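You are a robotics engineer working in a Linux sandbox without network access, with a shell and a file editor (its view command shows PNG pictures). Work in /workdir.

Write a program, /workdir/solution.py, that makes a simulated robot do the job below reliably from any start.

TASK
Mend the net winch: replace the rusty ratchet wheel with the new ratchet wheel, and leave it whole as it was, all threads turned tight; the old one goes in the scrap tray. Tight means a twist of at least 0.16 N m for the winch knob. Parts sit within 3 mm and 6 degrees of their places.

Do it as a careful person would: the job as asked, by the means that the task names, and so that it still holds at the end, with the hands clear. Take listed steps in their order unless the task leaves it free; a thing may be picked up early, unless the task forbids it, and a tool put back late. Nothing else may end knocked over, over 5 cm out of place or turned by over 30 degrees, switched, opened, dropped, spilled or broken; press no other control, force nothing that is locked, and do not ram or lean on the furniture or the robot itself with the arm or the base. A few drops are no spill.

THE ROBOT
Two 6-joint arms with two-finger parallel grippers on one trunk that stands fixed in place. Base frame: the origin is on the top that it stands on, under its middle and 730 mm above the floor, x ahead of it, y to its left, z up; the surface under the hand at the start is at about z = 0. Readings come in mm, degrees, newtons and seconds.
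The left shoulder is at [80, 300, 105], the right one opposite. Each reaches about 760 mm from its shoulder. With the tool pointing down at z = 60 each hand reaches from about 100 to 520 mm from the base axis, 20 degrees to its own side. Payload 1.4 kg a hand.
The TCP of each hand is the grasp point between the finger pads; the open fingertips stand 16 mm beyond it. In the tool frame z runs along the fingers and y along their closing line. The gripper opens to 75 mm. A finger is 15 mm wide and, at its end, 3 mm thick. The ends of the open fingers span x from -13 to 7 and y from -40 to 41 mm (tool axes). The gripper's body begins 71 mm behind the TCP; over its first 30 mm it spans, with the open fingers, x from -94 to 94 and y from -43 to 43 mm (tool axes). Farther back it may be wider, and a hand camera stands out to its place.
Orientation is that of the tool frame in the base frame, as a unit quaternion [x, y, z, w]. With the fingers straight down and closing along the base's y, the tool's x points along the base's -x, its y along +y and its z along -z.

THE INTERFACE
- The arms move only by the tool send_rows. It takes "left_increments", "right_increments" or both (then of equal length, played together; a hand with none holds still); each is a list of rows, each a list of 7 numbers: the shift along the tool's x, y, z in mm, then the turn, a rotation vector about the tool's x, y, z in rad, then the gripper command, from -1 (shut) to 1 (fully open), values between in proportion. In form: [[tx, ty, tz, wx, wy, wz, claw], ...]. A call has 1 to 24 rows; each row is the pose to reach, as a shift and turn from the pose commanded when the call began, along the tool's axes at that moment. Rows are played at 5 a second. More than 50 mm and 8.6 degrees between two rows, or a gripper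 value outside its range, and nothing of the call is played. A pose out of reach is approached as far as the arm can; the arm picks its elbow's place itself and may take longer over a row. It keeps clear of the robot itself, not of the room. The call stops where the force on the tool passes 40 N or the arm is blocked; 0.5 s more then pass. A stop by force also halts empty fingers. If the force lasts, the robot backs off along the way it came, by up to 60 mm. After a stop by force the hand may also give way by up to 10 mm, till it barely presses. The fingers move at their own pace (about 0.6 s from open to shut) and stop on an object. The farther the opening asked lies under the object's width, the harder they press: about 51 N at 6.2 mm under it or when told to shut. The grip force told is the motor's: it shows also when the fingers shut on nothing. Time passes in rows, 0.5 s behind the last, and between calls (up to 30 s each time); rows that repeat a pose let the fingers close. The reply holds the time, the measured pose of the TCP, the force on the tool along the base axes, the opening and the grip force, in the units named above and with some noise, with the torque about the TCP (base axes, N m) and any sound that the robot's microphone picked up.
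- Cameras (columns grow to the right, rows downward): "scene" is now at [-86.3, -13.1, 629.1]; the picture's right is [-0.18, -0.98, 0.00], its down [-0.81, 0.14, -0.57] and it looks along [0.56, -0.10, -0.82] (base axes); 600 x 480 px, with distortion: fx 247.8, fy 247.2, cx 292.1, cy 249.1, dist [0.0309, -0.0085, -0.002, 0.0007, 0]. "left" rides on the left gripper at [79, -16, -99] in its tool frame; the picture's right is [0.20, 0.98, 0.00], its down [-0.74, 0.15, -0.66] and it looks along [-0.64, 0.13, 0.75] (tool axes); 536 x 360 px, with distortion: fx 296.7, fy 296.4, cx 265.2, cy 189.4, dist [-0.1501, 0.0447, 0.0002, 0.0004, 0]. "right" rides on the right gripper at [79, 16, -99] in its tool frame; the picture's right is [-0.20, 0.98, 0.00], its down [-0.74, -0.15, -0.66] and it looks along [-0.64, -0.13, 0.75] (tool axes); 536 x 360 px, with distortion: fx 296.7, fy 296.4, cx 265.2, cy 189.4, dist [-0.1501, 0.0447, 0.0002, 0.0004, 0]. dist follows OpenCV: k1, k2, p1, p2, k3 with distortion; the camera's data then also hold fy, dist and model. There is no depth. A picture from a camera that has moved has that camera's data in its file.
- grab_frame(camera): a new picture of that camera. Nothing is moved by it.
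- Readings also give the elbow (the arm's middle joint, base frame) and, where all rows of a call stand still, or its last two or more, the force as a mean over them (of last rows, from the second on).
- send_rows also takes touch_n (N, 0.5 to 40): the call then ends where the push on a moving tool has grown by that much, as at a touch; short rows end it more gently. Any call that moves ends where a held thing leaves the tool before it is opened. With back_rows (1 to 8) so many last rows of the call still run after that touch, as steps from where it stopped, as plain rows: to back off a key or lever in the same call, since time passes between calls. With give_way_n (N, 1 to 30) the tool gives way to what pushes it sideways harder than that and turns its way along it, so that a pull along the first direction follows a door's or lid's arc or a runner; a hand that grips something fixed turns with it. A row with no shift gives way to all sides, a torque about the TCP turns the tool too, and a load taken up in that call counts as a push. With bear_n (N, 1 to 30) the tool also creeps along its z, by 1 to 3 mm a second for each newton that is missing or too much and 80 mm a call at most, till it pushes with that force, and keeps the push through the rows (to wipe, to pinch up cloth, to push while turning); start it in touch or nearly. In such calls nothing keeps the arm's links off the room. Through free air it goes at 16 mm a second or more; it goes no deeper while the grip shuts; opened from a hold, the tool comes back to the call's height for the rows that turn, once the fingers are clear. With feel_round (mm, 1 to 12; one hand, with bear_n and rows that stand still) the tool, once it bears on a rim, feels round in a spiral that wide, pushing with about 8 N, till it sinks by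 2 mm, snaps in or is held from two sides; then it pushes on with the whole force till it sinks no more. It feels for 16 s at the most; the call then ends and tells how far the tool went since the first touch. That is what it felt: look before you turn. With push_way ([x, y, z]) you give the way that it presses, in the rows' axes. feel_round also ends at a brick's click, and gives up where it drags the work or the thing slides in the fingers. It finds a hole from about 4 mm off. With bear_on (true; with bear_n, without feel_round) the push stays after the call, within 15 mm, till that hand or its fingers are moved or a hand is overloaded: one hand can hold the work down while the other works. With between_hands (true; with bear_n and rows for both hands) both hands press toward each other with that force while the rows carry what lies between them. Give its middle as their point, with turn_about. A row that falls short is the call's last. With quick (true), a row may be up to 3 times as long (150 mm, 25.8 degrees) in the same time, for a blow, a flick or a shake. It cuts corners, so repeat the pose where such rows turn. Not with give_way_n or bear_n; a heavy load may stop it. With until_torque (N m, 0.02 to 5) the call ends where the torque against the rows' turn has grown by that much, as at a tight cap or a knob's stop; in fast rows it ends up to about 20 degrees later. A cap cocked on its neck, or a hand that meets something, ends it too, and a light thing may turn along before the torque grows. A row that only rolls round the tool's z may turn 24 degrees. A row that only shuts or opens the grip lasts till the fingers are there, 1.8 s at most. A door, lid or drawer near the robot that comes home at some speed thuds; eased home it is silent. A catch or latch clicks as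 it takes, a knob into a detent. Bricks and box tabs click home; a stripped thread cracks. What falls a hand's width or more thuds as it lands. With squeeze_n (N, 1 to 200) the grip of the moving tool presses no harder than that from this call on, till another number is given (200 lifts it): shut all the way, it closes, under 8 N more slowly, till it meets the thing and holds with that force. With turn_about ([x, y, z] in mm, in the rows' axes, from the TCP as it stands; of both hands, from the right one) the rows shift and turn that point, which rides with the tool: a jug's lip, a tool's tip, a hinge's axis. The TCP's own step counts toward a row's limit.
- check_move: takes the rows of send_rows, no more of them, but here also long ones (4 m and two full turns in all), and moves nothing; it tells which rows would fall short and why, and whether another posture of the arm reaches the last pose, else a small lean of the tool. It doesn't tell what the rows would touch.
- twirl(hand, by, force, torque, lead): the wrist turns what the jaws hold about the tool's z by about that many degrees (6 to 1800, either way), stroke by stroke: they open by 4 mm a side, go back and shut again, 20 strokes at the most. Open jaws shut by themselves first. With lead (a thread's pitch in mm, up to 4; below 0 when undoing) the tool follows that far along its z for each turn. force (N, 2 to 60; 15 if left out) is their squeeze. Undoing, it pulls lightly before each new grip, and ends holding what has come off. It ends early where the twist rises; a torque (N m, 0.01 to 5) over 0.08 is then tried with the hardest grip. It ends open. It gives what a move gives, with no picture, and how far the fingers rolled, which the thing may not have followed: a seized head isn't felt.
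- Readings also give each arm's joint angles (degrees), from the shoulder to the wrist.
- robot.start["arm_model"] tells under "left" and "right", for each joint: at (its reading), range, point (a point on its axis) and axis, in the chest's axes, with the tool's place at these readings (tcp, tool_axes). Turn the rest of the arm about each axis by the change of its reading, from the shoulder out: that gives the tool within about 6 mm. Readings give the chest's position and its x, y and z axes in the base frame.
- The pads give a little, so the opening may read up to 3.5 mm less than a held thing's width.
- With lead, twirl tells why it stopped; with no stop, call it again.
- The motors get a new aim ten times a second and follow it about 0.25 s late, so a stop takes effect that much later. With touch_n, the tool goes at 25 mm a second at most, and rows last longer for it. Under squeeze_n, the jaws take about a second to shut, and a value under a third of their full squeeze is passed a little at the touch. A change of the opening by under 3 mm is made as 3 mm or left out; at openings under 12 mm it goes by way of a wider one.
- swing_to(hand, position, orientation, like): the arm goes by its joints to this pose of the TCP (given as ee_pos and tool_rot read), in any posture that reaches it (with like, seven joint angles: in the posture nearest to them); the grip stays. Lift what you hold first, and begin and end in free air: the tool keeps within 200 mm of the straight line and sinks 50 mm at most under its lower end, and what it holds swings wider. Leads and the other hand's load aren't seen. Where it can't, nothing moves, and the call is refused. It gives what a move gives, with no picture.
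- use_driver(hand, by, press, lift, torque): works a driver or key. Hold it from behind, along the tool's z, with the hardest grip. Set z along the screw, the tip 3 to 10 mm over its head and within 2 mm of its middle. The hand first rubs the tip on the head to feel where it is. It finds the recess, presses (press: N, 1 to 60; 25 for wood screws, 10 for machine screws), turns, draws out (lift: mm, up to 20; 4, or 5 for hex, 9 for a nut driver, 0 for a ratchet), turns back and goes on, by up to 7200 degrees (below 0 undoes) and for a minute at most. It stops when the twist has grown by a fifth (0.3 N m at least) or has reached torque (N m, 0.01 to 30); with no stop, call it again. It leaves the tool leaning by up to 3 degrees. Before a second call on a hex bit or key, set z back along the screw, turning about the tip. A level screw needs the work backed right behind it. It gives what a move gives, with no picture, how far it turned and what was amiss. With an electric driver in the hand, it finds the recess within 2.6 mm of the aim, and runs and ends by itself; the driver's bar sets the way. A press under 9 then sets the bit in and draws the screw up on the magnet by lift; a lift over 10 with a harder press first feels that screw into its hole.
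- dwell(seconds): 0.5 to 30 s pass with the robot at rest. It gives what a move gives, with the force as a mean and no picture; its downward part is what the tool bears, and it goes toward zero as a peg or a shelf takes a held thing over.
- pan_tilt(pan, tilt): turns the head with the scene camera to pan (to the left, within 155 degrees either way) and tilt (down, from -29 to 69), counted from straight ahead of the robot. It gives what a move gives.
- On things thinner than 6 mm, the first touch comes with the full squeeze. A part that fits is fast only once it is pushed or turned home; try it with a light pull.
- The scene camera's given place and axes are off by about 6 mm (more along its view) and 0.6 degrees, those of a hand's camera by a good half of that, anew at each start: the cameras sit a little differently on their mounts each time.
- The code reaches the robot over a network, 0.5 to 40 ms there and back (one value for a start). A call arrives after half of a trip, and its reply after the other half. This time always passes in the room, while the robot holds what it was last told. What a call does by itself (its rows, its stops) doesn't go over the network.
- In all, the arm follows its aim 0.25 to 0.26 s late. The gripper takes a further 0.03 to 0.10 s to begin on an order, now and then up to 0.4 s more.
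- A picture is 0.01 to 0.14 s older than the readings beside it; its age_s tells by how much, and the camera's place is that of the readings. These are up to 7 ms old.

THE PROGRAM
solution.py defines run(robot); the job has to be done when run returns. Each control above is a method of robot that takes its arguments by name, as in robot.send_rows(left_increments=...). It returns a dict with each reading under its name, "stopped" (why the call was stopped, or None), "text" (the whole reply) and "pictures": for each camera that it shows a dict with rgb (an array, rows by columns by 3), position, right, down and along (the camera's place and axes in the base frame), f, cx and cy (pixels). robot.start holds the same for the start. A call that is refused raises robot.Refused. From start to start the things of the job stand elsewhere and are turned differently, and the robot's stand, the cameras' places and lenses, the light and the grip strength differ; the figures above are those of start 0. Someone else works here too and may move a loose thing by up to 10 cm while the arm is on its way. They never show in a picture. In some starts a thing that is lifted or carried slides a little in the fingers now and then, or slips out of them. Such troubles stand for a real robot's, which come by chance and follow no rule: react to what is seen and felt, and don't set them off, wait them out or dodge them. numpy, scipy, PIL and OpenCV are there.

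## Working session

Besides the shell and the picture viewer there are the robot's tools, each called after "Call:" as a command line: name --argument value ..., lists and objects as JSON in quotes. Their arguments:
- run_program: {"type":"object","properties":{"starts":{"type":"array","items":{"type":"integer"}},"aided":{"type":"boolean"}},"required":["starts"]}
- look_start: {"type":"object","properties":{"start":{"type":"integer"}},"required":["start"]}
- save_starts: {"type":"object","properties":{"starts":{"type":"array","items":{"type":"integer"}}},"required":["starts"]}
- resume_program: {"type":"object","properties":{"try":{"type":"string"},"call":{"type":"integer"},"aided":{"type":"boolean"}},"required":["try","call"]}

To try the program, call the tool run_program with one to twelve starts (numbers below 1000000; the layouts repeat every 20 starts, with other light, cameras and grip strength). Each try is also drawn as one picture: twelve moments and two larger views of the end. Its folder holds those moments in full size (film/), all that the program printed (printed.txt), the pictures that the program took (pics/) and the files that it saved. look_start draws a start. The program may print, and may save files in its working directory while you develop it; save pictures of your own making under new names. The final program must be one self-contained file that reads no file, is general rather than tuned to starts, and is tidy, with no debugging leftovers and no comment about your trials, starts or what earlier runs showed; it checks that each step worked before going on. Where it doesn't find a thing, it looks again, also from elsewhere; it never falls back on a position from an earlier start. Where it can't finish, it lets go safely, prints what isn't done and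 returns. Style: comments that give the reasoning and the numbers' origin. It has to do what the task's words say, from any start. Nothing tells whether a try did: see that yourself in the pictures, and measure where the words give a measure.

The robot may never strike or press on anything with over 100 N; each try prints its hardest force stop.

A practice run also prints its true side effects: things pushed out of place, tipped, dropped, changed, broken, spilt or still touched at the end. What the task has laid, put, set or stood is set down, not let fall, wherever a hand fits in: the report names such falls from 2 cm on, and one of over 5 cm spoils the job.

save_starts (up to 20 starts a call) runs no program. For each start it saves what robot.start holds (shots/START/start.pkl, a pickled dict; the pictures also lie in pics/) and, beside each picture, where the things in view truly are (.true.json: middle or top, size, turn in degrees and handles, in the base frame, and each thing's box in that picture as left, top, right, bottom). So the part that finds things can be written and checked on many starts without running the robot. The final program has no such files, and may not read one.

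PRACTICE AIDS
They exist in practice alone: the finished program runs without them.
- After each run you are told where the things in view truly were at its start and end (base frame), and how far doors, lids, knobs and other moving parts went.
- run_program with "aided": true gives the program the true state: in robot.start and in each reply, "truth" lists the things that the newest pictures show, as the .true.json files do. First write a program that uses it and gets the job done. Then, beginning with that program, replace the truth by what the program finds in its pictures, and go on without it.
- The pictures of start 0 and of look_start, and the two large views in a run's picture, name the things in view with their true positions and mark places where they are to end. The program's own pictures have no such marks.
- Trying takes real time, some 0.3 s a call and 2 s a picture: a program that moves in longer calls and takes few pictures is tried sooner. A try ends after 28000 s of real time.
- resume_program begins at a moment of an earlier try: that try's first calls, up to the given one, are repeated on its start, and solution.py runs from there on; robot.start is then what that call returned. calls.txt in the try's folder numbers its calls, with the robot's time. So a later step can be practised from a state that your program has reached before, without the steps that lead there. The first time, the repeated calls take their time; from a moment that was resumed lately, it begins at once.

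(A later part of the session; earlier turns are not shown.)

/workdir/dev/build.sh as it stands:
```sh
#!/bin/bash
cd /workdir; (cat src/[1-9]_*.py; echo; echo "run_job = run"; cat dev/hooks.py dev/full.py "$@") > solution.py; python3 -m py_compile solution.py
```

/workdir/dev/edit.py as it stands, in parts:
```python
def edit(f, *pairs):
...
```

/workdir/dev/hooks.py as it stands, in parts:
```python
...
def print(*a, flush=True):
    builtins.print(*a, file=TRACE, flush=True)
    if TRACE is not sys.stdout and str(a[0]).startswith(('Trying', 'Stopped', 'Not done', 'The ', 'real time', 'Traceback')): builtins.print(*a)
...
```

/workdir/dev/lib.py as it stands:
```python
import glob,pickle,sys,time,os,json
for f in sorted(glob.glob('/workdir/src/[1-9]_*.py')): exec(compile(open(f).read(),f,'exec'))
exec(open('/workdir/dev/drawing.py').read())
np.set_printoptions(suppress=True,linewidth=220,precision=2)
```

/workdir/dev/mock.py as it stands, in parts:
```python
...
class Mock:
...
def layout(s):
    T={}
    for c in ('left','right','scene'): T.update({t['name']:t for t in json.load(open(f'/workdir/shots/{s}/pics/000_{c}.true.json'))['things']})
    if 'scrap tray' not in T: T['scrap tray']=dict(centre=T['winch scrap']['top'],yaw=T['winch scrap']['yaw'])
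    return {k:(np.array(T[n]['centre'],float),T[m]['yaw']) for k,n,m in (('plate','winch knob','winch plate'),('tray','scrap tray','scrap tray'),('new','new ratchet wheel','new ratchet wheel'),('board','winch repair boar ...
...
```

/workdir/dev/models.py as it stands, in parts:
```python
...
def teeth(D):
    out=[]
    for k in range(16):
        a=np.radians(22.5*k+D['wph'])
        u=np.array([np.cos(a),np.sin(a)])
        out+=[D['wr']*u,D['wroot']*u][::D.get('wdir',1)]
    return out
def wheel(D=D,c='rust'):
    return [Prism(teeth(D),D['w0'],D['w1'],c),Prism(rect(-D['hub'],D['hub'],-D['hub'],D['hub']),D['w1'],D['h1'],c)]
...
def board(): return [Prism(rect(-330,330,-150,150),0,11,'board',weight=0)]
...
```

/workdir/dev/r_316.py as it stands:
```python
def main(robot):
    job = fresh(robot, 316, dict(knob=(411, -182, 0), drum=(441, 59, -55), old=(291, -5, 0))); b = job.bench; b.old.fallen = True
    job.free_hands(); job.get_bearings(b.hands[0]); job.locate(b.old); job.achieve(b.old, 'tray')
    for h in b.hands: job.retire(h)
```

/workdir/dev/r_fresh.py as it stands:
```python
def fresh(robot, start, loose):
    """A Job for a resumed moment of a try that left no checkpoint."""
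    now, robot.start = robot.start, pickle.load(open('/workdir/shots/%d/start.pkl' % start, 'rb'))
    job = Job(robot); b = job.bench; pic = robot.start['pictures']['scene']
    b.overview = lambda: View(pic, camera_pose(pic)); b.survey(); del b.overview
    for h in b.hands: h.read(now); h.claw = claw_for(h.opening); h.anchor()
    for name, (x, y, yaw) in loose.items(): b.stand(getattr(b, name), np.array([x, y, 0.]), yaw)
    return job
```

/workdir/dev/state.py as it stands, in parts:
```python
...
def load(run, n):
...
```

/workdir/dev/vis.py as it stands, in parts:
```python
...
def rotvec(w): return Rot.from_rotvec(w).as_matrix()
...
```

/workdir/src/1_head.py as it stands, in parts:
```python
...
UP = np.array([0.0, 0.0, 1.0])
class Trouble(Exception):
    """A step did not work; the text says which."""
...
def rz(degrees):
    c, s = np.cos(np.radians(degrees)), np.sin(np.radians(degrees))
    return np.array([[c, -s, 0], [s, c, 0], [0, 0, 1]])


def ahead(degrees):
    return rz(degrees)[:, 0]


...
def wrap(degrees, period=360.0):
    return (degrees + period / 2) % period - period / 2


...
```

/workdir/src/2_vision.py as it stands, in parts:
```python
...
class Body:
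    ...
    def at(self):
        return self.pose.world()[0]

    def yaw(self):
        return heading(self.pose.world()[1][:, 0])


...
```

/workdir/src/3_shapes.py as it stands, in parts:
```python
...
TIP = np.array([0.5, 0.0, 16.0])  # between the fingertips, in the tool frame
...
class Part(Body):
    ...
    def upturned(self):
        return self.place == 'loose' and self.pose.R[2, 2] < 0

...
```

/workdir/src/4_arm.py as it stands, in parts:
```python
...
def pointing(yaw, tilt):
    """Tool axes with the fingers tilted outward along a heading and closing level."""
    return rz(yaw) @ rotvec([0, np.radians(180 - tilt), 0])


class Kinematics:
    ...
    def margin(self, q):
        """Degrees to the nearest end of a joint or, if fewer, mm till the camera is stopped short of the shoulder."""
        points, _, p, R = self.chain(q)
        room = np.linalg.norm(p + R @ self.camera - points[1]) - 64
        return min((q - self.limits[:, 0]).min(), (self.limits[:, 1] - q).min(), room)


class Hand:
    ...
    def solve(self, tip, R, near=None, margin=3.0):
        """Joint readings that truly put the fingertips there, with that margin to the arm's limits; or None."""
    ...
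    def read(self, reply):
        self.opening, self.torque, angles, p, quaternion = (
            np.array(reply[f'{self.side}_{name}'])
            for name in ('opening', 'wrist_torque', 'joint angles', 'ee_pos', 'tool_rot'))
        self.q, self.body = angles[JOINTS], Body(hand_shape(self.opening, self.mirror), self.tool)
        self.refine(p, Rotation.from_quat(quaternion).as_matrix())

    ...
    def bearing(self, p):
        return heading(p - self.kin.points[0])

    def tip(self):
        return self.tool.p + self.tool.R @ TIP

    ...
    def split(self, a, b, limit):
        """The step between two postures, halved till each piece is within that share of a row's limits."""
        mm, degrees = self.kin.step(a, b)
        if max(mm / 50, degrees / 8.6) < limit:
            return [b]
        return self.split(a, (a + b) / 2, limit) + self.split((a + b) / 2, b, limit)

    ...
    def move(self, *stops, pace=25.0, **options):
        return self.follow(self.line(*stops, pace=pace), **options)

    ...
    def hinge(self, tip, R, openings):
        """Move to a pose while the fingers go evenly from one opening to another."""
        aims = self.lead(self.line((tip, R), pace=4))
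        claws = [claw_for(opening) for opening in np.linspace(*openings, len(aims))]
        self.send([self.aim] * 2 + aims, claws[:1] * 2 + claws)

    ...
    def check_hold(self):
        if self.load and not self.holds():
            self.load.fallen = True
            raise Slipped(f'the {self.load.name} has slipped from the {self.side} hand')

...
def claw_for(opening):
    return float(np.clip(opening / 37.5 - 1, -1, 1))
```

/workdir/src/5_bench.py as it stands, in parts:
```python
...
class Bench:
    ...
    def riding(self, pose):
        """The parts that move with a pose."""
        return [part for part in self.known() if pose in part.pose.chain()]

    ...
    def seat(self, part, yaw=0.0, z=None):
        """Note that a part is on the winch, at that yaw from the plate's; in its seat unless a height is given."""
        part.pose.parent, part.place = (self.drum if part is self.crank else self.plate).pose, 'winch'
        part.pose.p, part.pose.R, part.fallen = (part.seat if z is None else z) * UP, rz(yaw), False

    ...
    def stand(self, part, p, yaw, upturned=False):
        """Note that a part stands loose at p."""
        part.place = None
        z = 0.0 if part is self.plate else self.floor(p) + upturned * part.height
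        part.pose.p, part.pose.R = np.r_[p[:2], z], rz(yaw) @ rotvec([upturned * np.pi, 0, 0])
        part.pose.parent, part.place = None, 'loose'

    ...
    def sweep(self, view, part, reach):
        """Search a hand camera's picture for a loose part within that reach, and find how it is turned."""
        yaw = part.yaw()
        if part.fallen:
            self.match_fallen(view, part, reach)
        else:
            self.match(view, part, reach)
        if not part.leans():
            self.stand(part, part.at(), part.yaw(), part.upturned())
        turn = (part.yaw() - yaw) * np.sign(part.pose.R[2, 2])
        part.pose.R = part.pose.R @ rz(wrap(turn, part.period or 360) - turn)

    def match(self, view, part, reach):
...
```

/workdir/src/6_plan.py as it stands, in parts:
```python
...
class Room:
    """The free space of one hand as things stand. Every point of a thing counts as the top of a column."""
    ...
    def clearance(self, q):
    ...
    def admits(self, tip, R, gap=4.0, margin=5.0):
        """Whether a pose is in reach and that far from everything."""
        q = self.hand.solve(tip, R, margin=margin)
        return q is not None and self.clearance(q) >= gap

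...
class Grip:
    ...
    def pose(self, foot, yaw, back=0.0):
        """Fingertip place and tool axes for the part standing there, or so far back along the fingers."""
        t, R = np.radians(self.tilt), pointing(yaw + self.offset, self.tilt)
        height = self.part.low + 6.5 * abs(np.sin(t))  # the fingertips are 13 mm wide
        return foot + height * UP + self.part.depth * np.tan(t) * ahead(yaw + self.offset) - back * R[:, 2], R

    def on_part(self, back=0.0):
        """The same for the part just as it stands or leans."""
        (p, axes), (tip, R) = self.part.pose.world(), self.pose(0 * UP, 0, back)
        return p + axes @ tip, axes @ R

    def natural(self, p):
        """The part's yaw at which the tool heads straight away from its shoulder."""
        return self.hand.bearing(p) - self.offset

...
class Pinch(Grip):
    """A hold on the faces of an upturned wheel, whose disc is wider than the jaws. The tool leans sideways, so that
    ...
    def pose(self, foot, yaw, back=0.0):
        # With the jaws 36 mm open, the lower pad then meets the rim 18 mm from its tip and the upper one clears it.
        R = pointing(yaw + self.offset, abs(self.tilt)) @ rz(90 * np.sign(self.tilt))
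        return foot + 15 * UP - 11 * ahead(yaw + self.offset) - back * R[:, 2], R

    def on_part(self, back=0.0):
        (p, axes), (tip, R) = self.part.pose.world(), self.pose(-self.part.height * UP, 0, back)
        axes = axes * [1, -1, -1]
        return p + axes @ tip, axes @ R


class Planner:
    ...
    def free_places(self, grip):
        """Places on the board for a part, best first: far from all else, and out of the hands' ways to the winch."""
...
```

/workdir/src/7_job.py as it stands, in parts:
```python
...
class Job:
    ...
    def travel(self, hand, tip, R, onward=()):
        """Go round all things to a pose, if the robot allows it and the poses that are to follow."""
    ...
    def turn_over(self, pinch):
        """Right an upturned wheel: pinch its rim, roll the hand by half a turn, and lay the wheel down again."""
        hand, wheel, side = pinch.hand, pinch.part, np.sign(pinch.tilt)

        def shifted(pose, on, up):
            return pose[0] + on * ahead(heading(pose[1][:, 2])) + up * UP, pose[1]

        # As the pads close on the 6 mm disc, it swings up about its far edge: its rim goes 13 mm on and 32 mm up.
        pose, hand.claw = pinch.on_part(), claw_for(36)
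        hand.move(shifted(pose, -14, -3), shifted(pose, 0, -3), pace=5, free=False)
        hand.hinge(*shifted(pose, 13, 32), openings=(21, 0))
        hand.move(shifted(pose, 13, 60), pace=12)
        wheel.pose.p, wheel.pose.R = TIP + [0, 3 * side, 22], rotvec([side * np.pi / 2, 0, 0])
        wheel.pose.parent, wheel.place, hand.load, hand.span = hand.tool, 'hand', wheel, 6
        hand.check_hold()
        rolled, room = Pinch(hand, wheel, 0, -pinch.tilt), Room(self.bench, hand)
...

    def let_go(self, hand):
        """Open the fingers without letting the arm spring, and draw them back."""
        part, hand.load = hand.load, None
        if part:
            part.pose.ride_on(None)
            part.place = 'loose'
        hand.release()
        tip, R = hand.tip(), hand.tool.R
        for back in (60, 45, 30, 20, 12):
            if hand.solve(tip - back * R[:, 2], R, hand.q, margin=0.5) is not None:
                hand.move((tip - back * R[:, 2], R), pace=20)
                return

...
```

```bash
cd /workdir && cat > dev/t_pinch.py <<'EOF'
exec(open('/workdir/dev/mock.py').read().split("if __name__")[0])
s=316
st = pickle.load(open(f'/workdir/shots/{s}/start.pkl', 'rb')); L = layout(s)
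rb = Mock(st); job = rb.job = Job(rb); B = job.bench
B.board.pose.p, B.board.pose.R = L['board'][0] * [1, 1, 0], rz(L['board'][1] + 90)
for k in ('plate', 'tray','new'): B.stand(getattr(B, k), *L[k])
B.seat(B.crank); B.stand(B.drum,np.array([441,59,0.]),-55); B.stand(B.knob,np.array([411,-182,0.]),0)
part=B.old; B.stand(part,np.array([373,-24,0.]),0,True)
for hand in B.hands:
    room=Room(B,hand,B.riding(part.pose),alone=True)
    for tilt in (45,-45):
        out=[]
        for turn in range(-105,106,15):
            g=Pinch(hand,part,hand.bearing(part.at())-part.yaw()+turn,tilt)
            r=[]
            for back in (0,32,65):
                q=hand.solve(*g.on_part(back),margin=-99)
                r.append('--' if q is None else '%d/%d'%(hand.kin.margin(q),room.clearance(q)))
            out.append('%d:%s'%(turn,','.join(r)))
        print(hand.side,tilt,'  '.join(out))
print(B.hands[1].kin.limits)
EOF
python3 dev/t_pinch.py
```

```text
left 45 -105:-19/-26,-31/-34,--  -90:-36/-21,-32/-19,-29/-20  -75:-66/-19,-71/-20,-76/-13  -60:-42/-20,-47/1,-52/6  -45:-19/-17,-23/-2,-27/8  -30:0/-24,-1/-16,-4/7  -15:18/-24,17/-19,16/4  0:33/-14,34/-6,34/-1  15:48/-20,46/-24,45/-5  30:56/-22,55/-25,53/-7  45:48/-18,47/-5,46/5  60:41/-15,33/-16,25/2  75:16/-19,7/-2,-3/3  90:--,--,--  105:--,--,--
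left -45 -105:--,--,--  -90:--,--,--  -75:16/-30,7/-37,-3/-43  -60:41/-25,33/-20,25/-17  -45:48/-24,47/-13,46/8  -30:56/-21,55/1,53/10  -15:48/-14,46/-6,45/7  0:33/-24,34/-4,34/10  15:18/-19,17/1,16/14  30:0/-14,-1/-17,-4/-6  45:-19/-24,-23/-30,-27/-3  60:-42/-11,-47/-11,-52/-2  75:-66/-20,-71/-12,-76/0  90:-36/-21,-32/-21,-29/10  105:-19/-24,-31/-5,--
right 45 -105:-17/-24,-15/-20,-28/6  -90:-34/-14,-30/-8,-26/-1  -75:-69/-17,-74/-21,-79/-4  -60:-44/-24,-50/-29,-56/-4  -45:-20/-20,-25/-7,-30/2  -30:0/-14,-2/-16,-5/3  -15:18/-20,17/-6,16/2  0:34/-20,32/-3,31/16  15:41/-4,39/-2,39/13  30:51/-4,51/14,51/22  45:47/-4,46/16,45/29  60:43/-4,36/-2,27/-4  75:21/-33,13/-40,4/-47  90:-2/-55,-16/-66,--  105:--,--,--
right -45 -105:--,--,--  -90:-2/-23,-16/-6,--  -75:21/-20,13/0,4/18  -60:43/-14,36/-13,27/-3  -45:47/-25,46/-30,45/-2  -30:51/-13,51/-15,51/-3  -15:41/-17,39/-11,39/0  0:34/-22,32/-21,31/8  15:18/-26,17/-8,16/13  30:0/-20,-2/-2,-5/20  45:-20/-9,-25/10,-30/34  60:-44/-4,-50/17,-56/25  75:-69/-4,-74/2,-79/-3  90:-34/-4,-30/-11,-26/-22  105:-17/-23,-15/-37,-28/-52
[[-148.  173.]
 [ -88.  118.]
 [   2.  175.]
 [ -88.   88.]
 [   2.  178.]
 [-118.  118.]]
```

```bash
cd /workdir && cat dev/edit.py && python3 - <<'EOF'
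exec(open('dev/edit.py').read())
edit('src/6_plan.py',
("""        # With the jaws 36 mm open, the lower pad then meets the rim 18 mm from its tip and the upper one clears it.
        R = pointing(yaw + self.offset, abs(self.tilt)) @ rz(90 * np.sign(self.tilt))
        return foot + 15 * UP - 11 * ahead(yaw + self.offset) - back * R[:, 2], R
""","""        \"\"\"Astride the rim, with the wide open jaws just clear of the ground.\"\"\"
        R = pointing(yaw + self.offset, abs(self.tilt)) @ rz(90 * np.sign(self.tilt))
        return foot + 30 * UP - 26 * ahead(yaw + self.offset) - back * R[:, 2], R
"""))
edit('src/7_job.py',
(("        # As the pads close on the 6 mm disc","    def let_go(self, hand):"),
'''        # With the jaws 36 mm open, the lower pad meets the rim 18 mm from its tip. As the pads close on the
        # 6 mm disc, it swings up about its far edge: the rim goes 13 mm on and 32 mm up.
        pose, hand.claw = pinch.on_part(), claw_for(36)
        hand.move(shifted(pose, 1, -18), shifted(pose, 15, -18), pace=5, free=False)
        hand.hinge(*shifted(pose, 28, 17), openings=(21, 0))
        hand.move(shifted(pose, 28, 45), pace=12)
        wheel.pose.p, wheel.pose.R = TIP + [0, 3 * side, 22], rotvec([side * np.pi / 2, 0, 0])
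        wheel.pose.parent, wheel.place, hand.load, hand.span = hand.tool, 'hand', wheel, 6
        hand.check_hold()
        rolled, room = Pinch(hand, wheel, 0, -pinch.tilt), Room(self.bench, hand)
        for turn, p in product((0, -30, 30), self.planner.free_places(rolled)):
            pose = rolled.pose(p, rolled.natural(p) + turn)
            if room.admits(*shifted(pose, 28, 40), gap=12) and room.admits(*shifted(pose, -30, 17)):
                with suppress(NoWay):
                    self.travel(hand, *shifted(pose, 28, 40), onward=[shifted(pose, on, -15) for on in (15, -15)])
                    break
        else:
            raise Trouble(f'there is no room to turn the {wheel.name} over')
        hand.move(shifted(pose, 28, 17), pace=7, free=False)
        hand.hinge(*shifted(pose, 15, -15), openings=(4, 22))
        hand.load = None
        self.bench.stand(wheel, p, 0)
        hand.move(shifted(pose, -15, -15), pace=5, free=False)
        self.let_go(hand)

'''))
EOF
sed -n '/def turn_over/,/def lower/p' src/7_job.py; python3 dev/t_pinch.py
```

```text
def edit(f, *pairs):
    s = open(f).read()
    for old, new in pairs:
        if isinstance(old, tuple):
            assert s.count(old[0]) == 1, (f, old, s.count(old[0]))
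            a = s.index(old[0]); b = s.index(old[1], a + 1); s = s[:a] + new + s[b:]
        else:
            assert s.count(old) == 1, (f, old, s.count(old)); s = s.replace(old, new)
    open(f, 'w').write(s)
    def turn_over(self, pinch):
        """Right an upturned wheel: pinch its rim, roll the hand by half a turn, and lay the wheel down again."""
        hand, wheel, side = pinch.hand, pinch.part, np.sign(pinch.tilt)

        def shifted(pose, on, up):
            return pose[0] + on * ahead(heading(pose[1][:, 2])) + up * UP, pose[1]

        # With the jaws 36 mm open, the lower pad meets the rim 18 mm from its tip. As the pads close on the
        # 6 mm disc, it swings up about its far edge: the rim goes 13 mm on and 32 mm up.
        pose, hand.claw = pinch.on_part(), claw_for(36)
        hand.move(shifted(pose, 1, -18), shifted(pose, 15, -18), pace=5, free=False)
        hand.hinge(*shifted(pose, 28, 17), openings=(21, 0))
        hand.move(shifted(pose, 28, 45), pace=12)
        wheel.pose.p, wheel.pose.R = TIP + [0, 3 * side, 22], rotvec([side * np.pi / 2, 0, 0])
        wheel.pose.parent, wheel.place, hand.load, hand.span = hand.tool, 'hand', wheel, 6
        hand.check_hold()
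        rolled, room = Pinch(hand, wheel, 0, -pinch.tilt), Room(self.bench, hand)
        for turn, p in product((0, -30, 30), self.planner.free_places(rolled)):
            pose = rolled.pose(p, rolled.natural(p) + turn)
            if room.admits(*shifted(pose, 28, 40), gap=12) and room.admits(*shifted(pose, -30, 17)):
                with suppress(NoWay):
                    self.travel(hand, *shifted(pose, 28, 40), onward=[shifted(pose, on, -15) for on in (15, -15)])
                    break
        else:
            raise Trouble(f'there is no room to turn the {wheel.name} over')
        hand.move(shifted(pose, 28, 17), pace=7, free=False)
        hand.hinge(*shifted(pose, 15, -15), openings=(4, 22))
        hand.load = None
        self.bench.stand(wheel, p, 0)
        hand.move(shifted(pose, -15, -15), pace=5, free=False)
        self.let_go(hand)

    def let_go(self, hand):
        """Open the fingers without letting the arm spring, and draw them back."""
        part, hand.load = hand.load, None
        if part:
            part.pose.ride_on(None)
            part.place = 'loose'
        hand.release()
        tip, R = hand.tip(), hand.tool.R
        for back in (60, 45, 30, 20, 12):
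            if hand.solve(tip - back * R[:, 2], R, hand.q, margin=0.5) is not None:
                hand.move((tip - back * R[:, 2], R), pace=20)
                return

    def lower(self, hand, p, yaw):
left 45 -105:-22/-29,--,--  -90:-33/-22,-30/-17,-27/-27  -75:-69/-19,-74/-14,-78/-13  -60:-45/-5,-50/8,-56/7  -45:-21/-10,-25/1,-30/23  -30:0/-26,-3/0,-6/18  -15:17/-17,16/-4,15/20  0:34/-9,34/-9,35/4  15:47/-26,45/-7,45/-5  30:55/-24,54/-11,52/-1  45:47/-9,46/1,43/12  60:36/-20,28/-2,20/16  75:10/-6,0/-2,-13/15  90:--,--,--  105:--,--,--
left -45 -105:--,--,--  -90:--,--,--  -75:10/-34,0/-41,-13/-47  -60:36/-23,28/-19,20/-3  -45:47/-22,46/2,43/22  -30:55/-6,54/4,52/18  -15:47/-12,45/0,45/19  0:34/-10,34/6,35/23  15:17/-4,16/12,15/18  30:0/-16,-3/-6,-6/3  45:-21/-31,-25/-10,-30/-5  60:-45/-13,-50/-7,-56/-1  75:-69/-14,-74/-7,-78/13  90:-33/-25,-30/0,-27/28  105:-22/-12,--,--
right 45 -105:-15/-21,-23/-4,--  -90:-31/-11,-28/-9,-24/6  -75:-72/-22,-77/-5,-82/-4  -60:-48/-27,-54/-12,-59/-3  -45:-23/-10,-28/1,-33/9  -30:-1/-20,-4/-1,-7/16  -15:17/-7,16/-4,15/15  0:33/-11,32/7,32/25  15:40/-3,39/7,39/28  30:51/8,51/18,51/36  45:47/10,46/26,43/39  60:38/-1,30/-3,22/-5  75:16/-38,7/-44,-2/-51  90:-10/-63,--,--  105:--,--,--
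right -45 -105:--,--,--  -90:-10/-12,--,--  -75:16/-4,7/12,-2/21  -60:38/-12,30/-3,22/5  -45:47/-31,46/-11,43/-5  -30:51/-17,51/-6,51/-2  -15:40/-13,39/-8,39/10  0:33/-27,32/-2,32/25  15:17/-16,16/6,15/28  30:-1/-10,-4/11,-7/36  45:-23/3,-28/27,-33/50  60:-48/10,-54/25,-60/25  75:-72/3,-77/-1,-82/-7  90:-31/-8,-28/-18,-24/-28  105:-15/-32,-23/-46,--
[[-148.  173.]
 [ -88.  118.]
 [   2.  175.]
 [ -88.   88.]
 [   2.  178.]
 [-118.  118.]]
```

```bash
cd /workdir && dev/build.sh dev/r_fresh.py dev/r_316.py && echo ok
```

```text
ok
```

Call:
resume_program --try "030_start316" --call 84 --aided true

```text
start 316: the program ran to its end; ended at 356 s after 76 calls; force stops 0; side effects: none; picture: runs/036_start316/film.png
truly, at the start (base frame, mm): winch plate middle [287.0, -25.0, 71.0], turned -99.0 degrees; new ratchet wheel middle [258.0, -189.0, 21.0], turned -123.0 degrees; strap drum middle [291.0, -5.0, 77.0], turned -99.0 degrees; winch crank middle [285.0, -40.0, 117.0], turned -99.0 degrees; winch knob middle [291.0, -5.0, 122.0], turned -99.0 degrees; rusty ratchet wheel middle [291.0, -5.0, 45.0], turned -99.0 degrees; winch scrap top [290.0, 152.0, 15.0], turned -93.0 degrees; blue lead middle [383.0, 420.0, 3.0]; scrap tray middle [290.0, 152.0, 25.0], turned -93.0 degrees; yellow lead middle [383.0, 480.0, 3.0]; winch repair board middle [329.0, -95.0, 5.0], turned -93.0 degrees; red lead middle [383.0, 540.0, 3.0]; yellow plug middle [213.0, 496.0, 7.0], turned 90.0 degrees; red plug middle [213.0, 524.0, 7.0], turned 90.0 degrees; winch leaflet middle [623.0, -47.0, 133.0], turned -91.0 degrees; red plug middle [213.0, 556.0, 7.0], turned 90.0 degrees
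truly, at the end (base frame, mm): winch plate middle [287.0, -25.0, 71.0], turned -99.0 degrees; new ratchet wheel middle [258.0, -189.0, 21.0], turned -122.0 degrees; strap drum middle [441.0, 59.0, 47.0], turned -55.0 degrees; winch crank middle [461.0, 30.0, 87.0], turned -55.0 degrees; winch knob middle [411.0, -182.0, 18.0], turned 117.0 degrees; rusty ratchet wheel middle [294.0, 155.0, 25.0], turned -118.0 degrees; winch scrap top [290.0, 152.0, 15.0], turned -93.0 degrees; blue plug middle [213.0, 404.0, 7.0], turned 90.0 degrees; blue plug middle [213.0, 436.0, 7.0], turned 90.0 degrees; yellow plug middle [213.0, 464.0, 7.0], turned 90.0 degrees; yellow plug middle [213.0, 496.0, 7.0], turned 90.0 degrees; blue lead middle [383.0, 420.0, 3.0]; red plug middle [213.0, 524.0, 7.0], turned 90.0 degrees; yellow lead middle [383.0, 480.0, 3.0]; red lead middle [383.0, 540.0, 3.0]; scrap tray middle [290.0, 152.0, 25.0], turned -93.0 degrees
real time 249 s, cpu 126 s, calls 76
```

```bash
cd /workdir && sed -n 35,200p runs/036_start316/trace.txt | cut -c1-230; cat runs/036_start316/printed.txt | tail -5
```

```text
[ 18 172s]           winch (297.1 -0.8 -0.0)/-99.7/0.0 T-est (-6.7 -4.5 0.0)/1/0
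[ 18 172s]           rusty (380.4 -20.7 31.9)/33.0/180.0 T-est (-7.4 -3.3 -0.5)/-22/179
CHECKPOINT 018_achieve call 18
[ 18 172s]  achieve rusty wheel tray
[ 18 172s]   carry rusty wheel tray
[ 18 172s]    take rusty wheel tray
[ 18 172s]     approach rusty wheel tray
[ 18 172s]      reach_for rusty wheel tray
[ 18 172s]       retire left
[ 18 172s]       get_bearings right
[ 18 172s]       travel right (357.1 -88.8 87.0) . [[(360.8 -77.9 75.5),.],[(364.5 -67.0 64.0),.],[(368.2 -56.2 52.5),.]]
[ 20 182s]        . travel r tip (357.5 -91.7 86.0) aim-q (-0.1 0.6 0.7 -1.4 -0.8 0.8) F (0 -0 2) T (-0.09 0.01 0.01) o 74.4 
[ 21 182s]      LOOK r d(-0.0 -1.7 2.6) r(0.8 -1.3 0.2) rusty:0.53 cpu 8.6
[ 21 182s]              rusty (377.8 -18.6 31.9)/33.3/180.0 T-est (-4.8 -5.4 -0.5)/-22/179
[ 22 192s]     . move r tip (359.8 -68.1 67.0) aim-q (0.4 1.0 0.4 -1.4 1.0 0.8) F (-1 -1 1) T (0.02 -0.01 0.12) o 74.4 
[ 23 192s]     LOOK r d(0.8 -1.5 -0.4) r(-0.0 -0.5 0.1) rusty:0.56 cpu 9.6
[ 23 192s]             rusty (377.4 -18.4 31.9)/-11.3/180.0 T-est (-4.4 -5.6 -0.5)/22/179
[ 23 192s]     let_go right
[ 24 202s]      . release r tip (361.2 -70.1 66.9) aim-q (0.1 0.2 -0.2 -0.3 -0.1 0.1) F (-1 -0 0) T (0.01 0.00 -0.02) o 74.4 
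[ 25 203s]      . move r tip (349.4 -111.4 107.0) aim-q (-0.1 -1.2 -0.8 0.8 -0.9 -0.5) F (-0 2 -2) T (-0.05 -0.05 -0.06) o 74.4 
[ 25 203s]     approach rusty wheel tray
[ 25 203s]      reach_for rusty wheel tray
[ 25 203s]       retire left
[ 25 203s]       get_bearings right
[ 25 203s]       travel right (354.7 -86.6 87.0) . [[(358.3 -75.7 75.5),.],[(361.9 -64.8 64.0),.],[(365.6 -53.9 52.5),.]]
[ 27 204s]        . travel r tip (353.9 -85.8 85.9) aim-q (0.2 0.4 0.6 -1.3 0.9 0.9) F (-0 -1 2) T (0.05 0.01 0.06) o 74.4 
[ 28 204s]      LOOK r d(0.2 -0.1 -0.2) r(0.1 -0.1 0.1) rusty:0.55 cpu 8.9
[ 28 204s]              rusty (377.9 -18.5 31.9)/-11.3/180.0 T-est (-4.9 -5.5 -0.5)/22/179
[ 29 214s]     . move r tip (362.9 -66.8 68.3) aim-q (0.3 0.9 0.7 -1.2 0.9 1.0) F (-0 -1 2) T (0.00 0.04 0.08) o 74.4 
[ 30 214s]     LOOK r d(0.6 -0.1 -0.2) r(0.0 -0.1 0.1) rusty:0.57 cpu 10.3
[ 30 214s]             rusty (377.6 -18.8 31.9)/-33.6/180.0 T-est (-4.6 -5.2 -0.5)/45/179
[ 30 214s]     let_go right
[ 31 225s]      . release r tip (364.0 -67.1 68.5) aim-q (0.1 0.1 -0.2 -0.1 -0.1 0.1) F (-0 -0 -1) T (0.02 -0.04 -0.02) o 74.4 
[ 32 227s]      . move r tip (350.6 -107.5 110.6) aim-q (-0.2 -0.8 -0.9 0.9 -0.9 -0.7) F (-0 1 -3) T (-0.04 -0.06 -0.06) o 74.4 
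[ 32 227s]     approach rusty wheel tray
[ 32 227s]      reach_for rusty wheel tray
[ 32 227s]       retire left
[ 32 227s]       get_bearings right
[ 32 227s]       travel right (354.8 -87.1 87.0) . [[(358.5 -76.2 75.5),.],[(362.1 -65.3 64.0),.],[(365.8 -54.4 52.5),.]]
[ 34 228s]        . travel r tip (353.1 -86.6 85.0) aim-q (0.2 0.5 0.4 -1.3 0.9 0.8) F (1 -1 2) T (0.05 0.03 0.08) o 74.4 
[ 35 228s]      LOOK r d(0.5 -0.1 0.1) r(0.1 0.0 -0.1) rusty:0.55 cpu 8.6
[ 35 228s]              rusty (378.1 -19.1 31.9)/-33.6/180.0 T-est (-5.1 -4.9 -0.5)/45/179
[ 36 237s]     . move r tip (364.8 -67.0 67.7) aim-q (0.3 0.3 1.2 -1.5 0.9 0.9) F (0 -1 3) T (-0.01 0.06 0.09) o 74.4 
[ 37 237s]     LOOK r d(0.3 0.2 -0.1) r(0.0 -0.1 -0.1) rusty:0.57 cpu 9.9
[ 37 237s]             rusty (377.8 -19.0 31.9)/-56.1/180.0 T-est (-4.8 -5.0 -0.5)/-23/179
[ 37 237s]     let_go right
[ 38 248s]      . release r tip (365.9 -67.3 67.5) aim-q (0.1 -0.2 -0.0 -0.1 -0.2 0.1) F (-2 -1 -0) T (0.01 -0.07 -0.05) o 74.4 
[ 39 249s]      . move r tip (351.1 -105.9 110.0) aim-q (-0.5 -0.7 -1.0 1.0 -0.9 -1.1) F (-1 1 -3) T (-0.04 -0.03 -0.06) o 74.4 
[ 39 249s]     approach rusty wheel tray
[ 39 249s]      reach_for rusty wheel tray
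[ 39 249s]       retire left
[ 39 249s]       get_bearings right
[ 39 249s]       travel right (355.0 -87.2 87.0) . [[(358.6 -76.3 75.5),.],[(362.3 -65.4 64.0),.],[(365.9 -54.5 52.5),.]]
[ 41 250s]        . travel r tip (354.1 -86.2 85.7) aim-q (0.0 0.4 0.6 -1.0 0.9 0.5) F (1 -2 1) T (0.04 0.05 0.08) o 74.4 
[ 42 250s]      LOOK r d(0.4 0.2 -0.2) r(0.1 0.1 -0.0) rusty:0.55 cpu 8.8
[ 42 250s]              rusty (378.2 -18.9 31.9)/-56.0/180.0 T-est (-5.2 -5.1 -0.5)/-23/179
[ 43 260s]     . move r tip (365.2 -67.2 67.4) aim-q (0.3 0.4 1.0 -0.9 0.9 0.5) F (1 -1 2) T (0.02 0.08 0.07) o 74.4 
[ 44 260s]     LOOK r d(0.5 0.1 0.0) r(0.0 0.0 -0.0) rusty:0.58 cpu 10.8
[ 44 260s]             rusty (377.9 -18.8 31.9)/-56.1/180.0 T-est (-4.9 -5.2 -0.5)/-23/179
[ 44 260s]     turn_over Grip(right rusty wheel off 128 tilt 45)
[ 45 274s]      . move r tip (376.9 -31.3 26.7) aim-q (0.6 0.9 -0.4 -1.8 0.8 1.0) F (-4 -4 1) T (-0.02 0.04 0.06) o 36.5 
[ 46 277s]      . hinge r tip (383.4 -19.7 52.7) aim-q (0.5 -1.5 -0.8 1.5 -0.2 0.7) F (1 -0 -4) T (0.10 -0.15 0.03) o 5.9 
[ 47 278s]      . move r tip (373.0 -22.1 71.9) aim-q (0.2 -1.7 -1.9 0.1 -1.9 0.7) F (-0 1 -5) T (-0.04 -0.12 0.00) o 5.9 
[ 47 278s]      travel right (411.1 -333.8 81.0) . onward=[[(398.2 -332.6 26.0),.],[(368.3 -329.7 26.0),.]]
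[ 50 285s]       . travel r tip (411.4 -331.7 81.7) aim-q (-0.6 -0.2 0.3 -3.8 -0.2 -1.3) F (-0 1 0) T (0.01 0.14 -0.02) o 5.9 rusty (424.8 -332.9 64.0)/-95.1/45.1 T-est (-6.1 -3.5 -0.4)/-41/45
[ 51 286s]      . move r tip (410.2 -334.2 59.4) aim-q (-0.5 0.2 0.4 -4.3 1.2 -1.1) F (-2 1 2) T (0.13 0.16 0.03) o 5.9 rusty (423.5 -335.6 41.6)/-95.5/45.1 T-est (-4.9 -2.8 0.0)/-41/45
[ 52 290s]      . hinge r tip (415.3 -338.1 53.9) aim-q (0.2 1.2 1.2 0.1 -0.5 0.7) F (-3 -0 5) T (-0.02 0.03 0.07) o 23.2 rusty (430.4 -340.1 37.8)/-96.8/38.8 T-est (-9.9 -1.2 0.1)/-38/48
[ 53 293s]      . move r tip (370.8 -330.2 29.5) aim-q (0.5 -0.8 0.6 1.4 -0.4 0.8) F (5 -1 0) T (-0.06 -0.11 0.02) o 23.2 
[ 53 293s]      let_go right
[ 54 294s]       . release r tip (381.1 -331.9 43.8) aim-q (-0.0 0.0 0.3 1.8 -0.5 0.3) F (0 0 2) T (-0.03 0.00 0.03) o 74.6 
[ 55 296s]       . move r tip (338.7 -328.1 93.3) aim-q (-0.1 -0.1 -0.9 1.0 0.2 0.4) F (2 -1 -2) T (0.01 -0.11 0.08) o 74.8 
[ 55 296s]     approach rusty wheel tray
[ 55 296s]      reach_for rusty wheel tray
[ 55 296s]       retire left
[ 55 296s]       get_bearings right
[ 55 296s]       travel right (382.7 -333.6 81.4) . [[(390.1 -333.6 66.9),.],[(397.4 -333.6 52.4),.],[(404.8 -333.6 37.9),.]]
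[ 57 299s]        . travel r tip (382.9 -335.2 82.5) aim-q (-0.2 0.8 -1.1 0.9 -0.6 0.9) F (-4 0 -2) T (-0.11 -0.06 0.02) o 74.8 
[ 58 299s]      LOOK r d(-0.3 0.8 1.5) r(0.3 -0.0 -0.2) rusty:0.54 cpu 10.6
[ 58 299s]              rusty (408.8 -340.9 10.9)/-34.8/0.0 T-est (-1.8 -0.1 -0.3)/-0/0
[ 58 299s]      reach_for rusty wheel tray
[ 58 299s]       retire left
[ 58 299s]       get_bearings right
[ 58 299s]       travel right (387.1 -325.7 81.3) . [[(393.1 -329.9 66.8),.],[(399.2 -334.2 52.3),.],[(405.3 -338.4 37.8),.]]
[ 60 311s]        . travel r tip (387.0 -325.9 82.4) aim-q (0.1 0.9 -1.2 0.9 0.6 0.9) F (-4 -2 -3) T (0.03 -0.06 0.07) o 74.8 
[ 61 311s]      LOOK r d(0.2 0.8 0.2) r(0.5 -0.1 -0.1) rusty:0.56 cpu 10.9
[ 61 311s]              rusty (408.3 -338.5 11.0)/-34.7/0.0 T-est (-1.3 -2.5 -0.4)/-0/0
[ 62 323s]     . move r tip (397.1 -331.8 52.8) aim-q (-0.4 0.8 0.4 -0.8 0.2 -0.9) F (0 0 1) T (0.08 0.04 -0.02) o 74.8 
[ 63 323s]     LOOK r d(0.4 0.5 0.1) r(0.5 -0.0 -0.1) rusty:0.54 cpu 14.0
[ 63 323s]             rusty (408.4 -339.7 11.0)/-35.0/0.0 T-est (-1.4 -1.3 -0.4)/-0/0
[ 64 338s]     . move r tip (411.5 -341.0 23.4) aim-q (-0.5 0.6 0.9 -1.2 -0.8 -0.8) F (-1 2 2) T (-0.03 0.05 -0.02) o 74.8 
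[ 65 339s]     . shut r tip (411.3 -341.6 21.9) aim-q (-0.3 0.5 0.6 -0.8 -0.6 -0.6) F (-0 1 3) T (-0.16 0.17 -0.07) o 21.6 
[ 66 340s]    . move r tip (411.1 -342.7 43.3) aim-q (-0.1 -1.6 -1.7 0.5 1.0 0.8) F (-0 0 -5) T (0.01 -0.09 0.03) o 21.6 rusty (408.2 -340.7 32.4)/-35.2/0.5 T-est (-1.3 -0.3 -1.8)/0/1
CHECKPOINT 066_set_down call 66
[ 66 340s]    set_down Grip(right rusty wheel off 0 tilt 27) tray
[ 66 340s]     put_in_tray Grip(right rusty wheel off 0 tilt 27)
[ 66 340s]      bring_over Grip(right rusty wheel off 0 tilt 27) [(297.1 157.1 15.0)] 45
[ 66 340s]       travel right (298.7 160.2 70.9) . onward=[[(298.7 160.2 25.9),.]]
[ 68 345s]        . travel r tip (292.6 160.7 71.8) aim-q (-0.4 0.4 -0.3 -2.0 -0.3 -0.9) F (0 1 0) T (-0.04 0.05 -0.04) o 21.6 rusty (291.0 157.6 60.9)/63.2/0.5 T-est (-10.1 -7.6 -8.3)/-0/2
[ 69 345s]      LOOK r d(-0.3 -2.5 -7.4) r(-1.1 0.1 -0.3) rusty:0.52 scrap:0.82 cpu 0.2
[ 69 345s]              rusty (290.4 155.2 53.2)/62.9/0.9 T-est (-9.4 -5.3 -0.6)/0/2
[ 69 345s]              scrap (299.4 158.9 11.1)/86.9/0.0 T-est (-9.4 -6.9 -0.1)/0/0
[ 70 346s]      . move r tip (304.0 160.5 64.1) aim-q (-0.2 0.9 -0.2 -1.9 -0.6 -0.7) F (-0 -0 0) T (-0.08 0.04 -0.07) o 21.6 rusty (302.2 157.7 52.8)/62.4/0.7 T-est (-9.1 -5.6 -0.2)/1/1
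[ 71 348s]      . move r tip (301.9 163.8 30.4) aim-q (-0.1 0.7 0.2 -1.9 -0.5 0.5) F (0 1 -1) T (-0.10 0.03 0.05) o 21.6 rusty (300.0 161.0 19.1)/62.4/0.8 T-est (-6.9 -6.9 -0.5)/-0/1
[ 71 348s]     let_go right
[ 72 350s]      . release r tip (303.5 163.3 30.9) aim-q (-0.1 0.2 -0.6 0.2 0.0 0.1) F (-1 -1 0) T (-0.06 0.01 -0.02) o 75.0 
[ 73 351s]      . move r tip (292.3 137.8 82.7) aim-q (-0.0 -1.1 -1.1 0.8 0.1 0.1) F (-1 -1 -4) T (0.09 -0.02 -0.01) o 75.0 
[ 74 351s]     LOOK r d(-0.3 -1.7 -1.4) r(-0.5 0.1 -0.1) rusty:0.55 cpu 0.6
[ 74 351s]             rusty (302.8 158.6 15.1)/61.8/0.0 T-est (-8.8 -3.6 -0.5)/0/0
[ 74 351s]  retire left
[ 74 351s]  retire right
[ 74 351s]   travel right (277.5 -401.5 160.0) .
[ 76 356s]    . travel r tip (274.2 -402.3 163.2) aim-q (0.0 -0.1 0.5 0.5 -0.6 -0.5) F (3 -1 2) T (-0.08 -0.02 -0.04) o 75.0 
real time 249 s, cpu 126 s, calls 76
real time 249 s, cpu 126 s, calls 76
```

View /workdir/runs/036_start316/film.png

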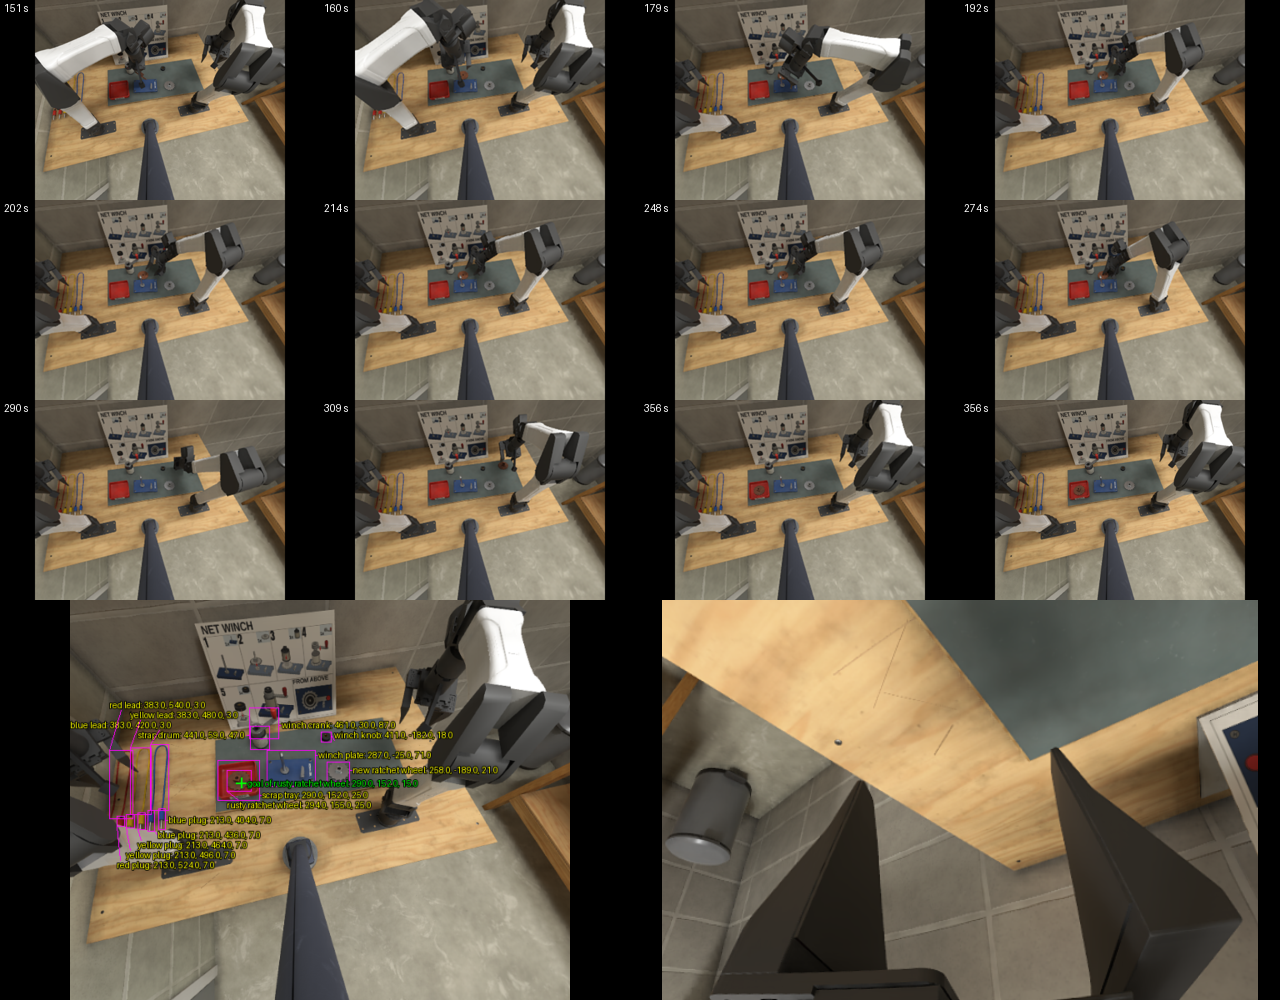

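```bash
cd /workdir && python3 - <<'EOF'
exec(open('dev/edit.py').read())
edit('src/5_bench.py',
("""        turn = (part.yaw() - yaw) * np.sign(part.pose.R[2, 2])
        part.pose.R = part.pose.R @ rz(wrap(turn, part.period or 360) - turn)
""","""        # Of the turns that look alike, the former one is kept. An upturned wheel hides its hub and shows only teeth.
        turn, period = (yaw - part.yaw(), 22.5) if part.upturned() else (part.yaw() - yaw, part.period or 360)
        part.pose.R = part.pose.R @ rz(wrap(turn, period) - turn)
"""))
edit('src/7_job.py',
("""        hand.move(shifted(pose, 28, 45), pace=12)
        wheel.pose.p, wheel.pose.R = TIP + [0, 3 * side, 22], rotvec([side * np.pi / 2, 0, 0])
        wheel.pose.parent, wheel.place, hand.load, hand.span = hand.tool, 'hand', wheel, 6
""","""        wheel.pose.p, wheel.pose.R = TIP + [0, 3 * side, 22], rotvec([side * np.pi / 2, 0, 0])
        wheel.pose.parent, wheel.place, hand.load, hand.span = hand.tool, 'hand', wheel, 6
        hand.move(shifted(pose, 28, 45), pace=12)
"""),
("onward=[shifted(pose, on, -15) for on in (15, -15)])","onward=[shifted(pose, on, -17) for on in (0, -15)])"),
("""        hand.hinge(*shifted(pose, 15, -15), openings=(4, 22))
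""","""        hand.hinge(*shifted(pose, 0, -17), openings=(6, 22))
"""),
("""        hand.move(shifted(pose, -15, -15), pace=5, free=False)
""","""        hand.move(shifted(pose, -15, -17), shifted(pose, -20, 5), pace=5, free=False)
"""))
EOF
dev/build.sh dev/r_fresh.py dev/r_316.py && echo ok
```

```text
ok
```

Call:
resume_program --try "030_start316" --call 84 --aided true

```text
start 316: the program ran to its end; ended at 288 s after 56 calls; force stops 0; side effects: none; picture: runs/037_start316/film.png
truly, at the start (base frame, mm): winch plate middle [287.0, -25.0, 71.0], turned -99.0 degrees; new ratchet wheel middle [258.0, -189.0, 21.0], turned -123.0 degrees; strap drum middle [291.0, -5.0, 77.0], turned -99.0 degrees; winch crank middle [285.0, -40.0, 117.0], turned -99.0 degrees; winch knob middle [291.0, -5.0, 122.0], turned -99.0 degrees; rusty ratchet wheel middle [291.0, -5.0, 45.0], turned -99.0 degrees; winch scrap top [290.0, 152.0, 15.0], turned -93.0 degrees; blue lead middle [383.0, 420.0, 3.0]; scrap tray middle [290.0, 152.0, 25.0], turned -93.0 degrees; yellow lead middle [383.0, 480.0, 3.0]; winch repair board middle [329.0, -95.0, 5.0], turned -93.0 degrees; red lead middle [383.0, 540.0, 3.0]; yellow plug middle [213.0, 496.0, 7.0], turned 90.0 degrees; red plug middle [213.0, 524.0, 7.0], turned 90.0 degrees; winch leaflet middle [623.0, -47.0, 133.0], turned -91.0 degrees; red plug middle [213.0, 556.0, 7.0], turned 90.0 degrees
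truly, at the end (base frame, mm): winch plate middle [287.0, -25.0, 71.0], turned -99.0 degrees; new ratchet wheel middle [257.0, -189.0, 21.0], turned -123.0 degrees; strap drum middle [441.0, 59.0, 47.0], turned -55.0 degrees; winch crank middle [461.0, 30.0, 87.0], turned -55.0 degrees; winch knob middle [411.0, -182.0, 18.0], turned 117.0 degrees; rusty ratchet wheel middle [311.0, 162.0, 25.0], turned -118.0 degrees; winch scrap top [291.0, 152.0, 15.0], turned -93.0 degrees; blue plug middle [213.0, 404.0, 7.0], turned 90.0 degrees; blue plug middle [213.0, 436.0, 7.0], turned 90.0 degrees; yellow plug middle [213.0, 464.0, 7.0], turned 90.0 degrees; yellow plug middle [213.0, 496.0, 7.0], turned 90.0 degrees; blue lead middle [383.0, 420.0, 3.0]; red plug middle [213.0, 524.0, 7.0], turned 90.0 degrees; yellow lead middle [383.0, 480.0, 3.0]; red lead middle [383.0, 540.0, 3.0]; scrap tray middle [291.0, 152.0, 25.0], turned -93.0 degrees
real time 164 s, cpu 69 s, calls 56
```

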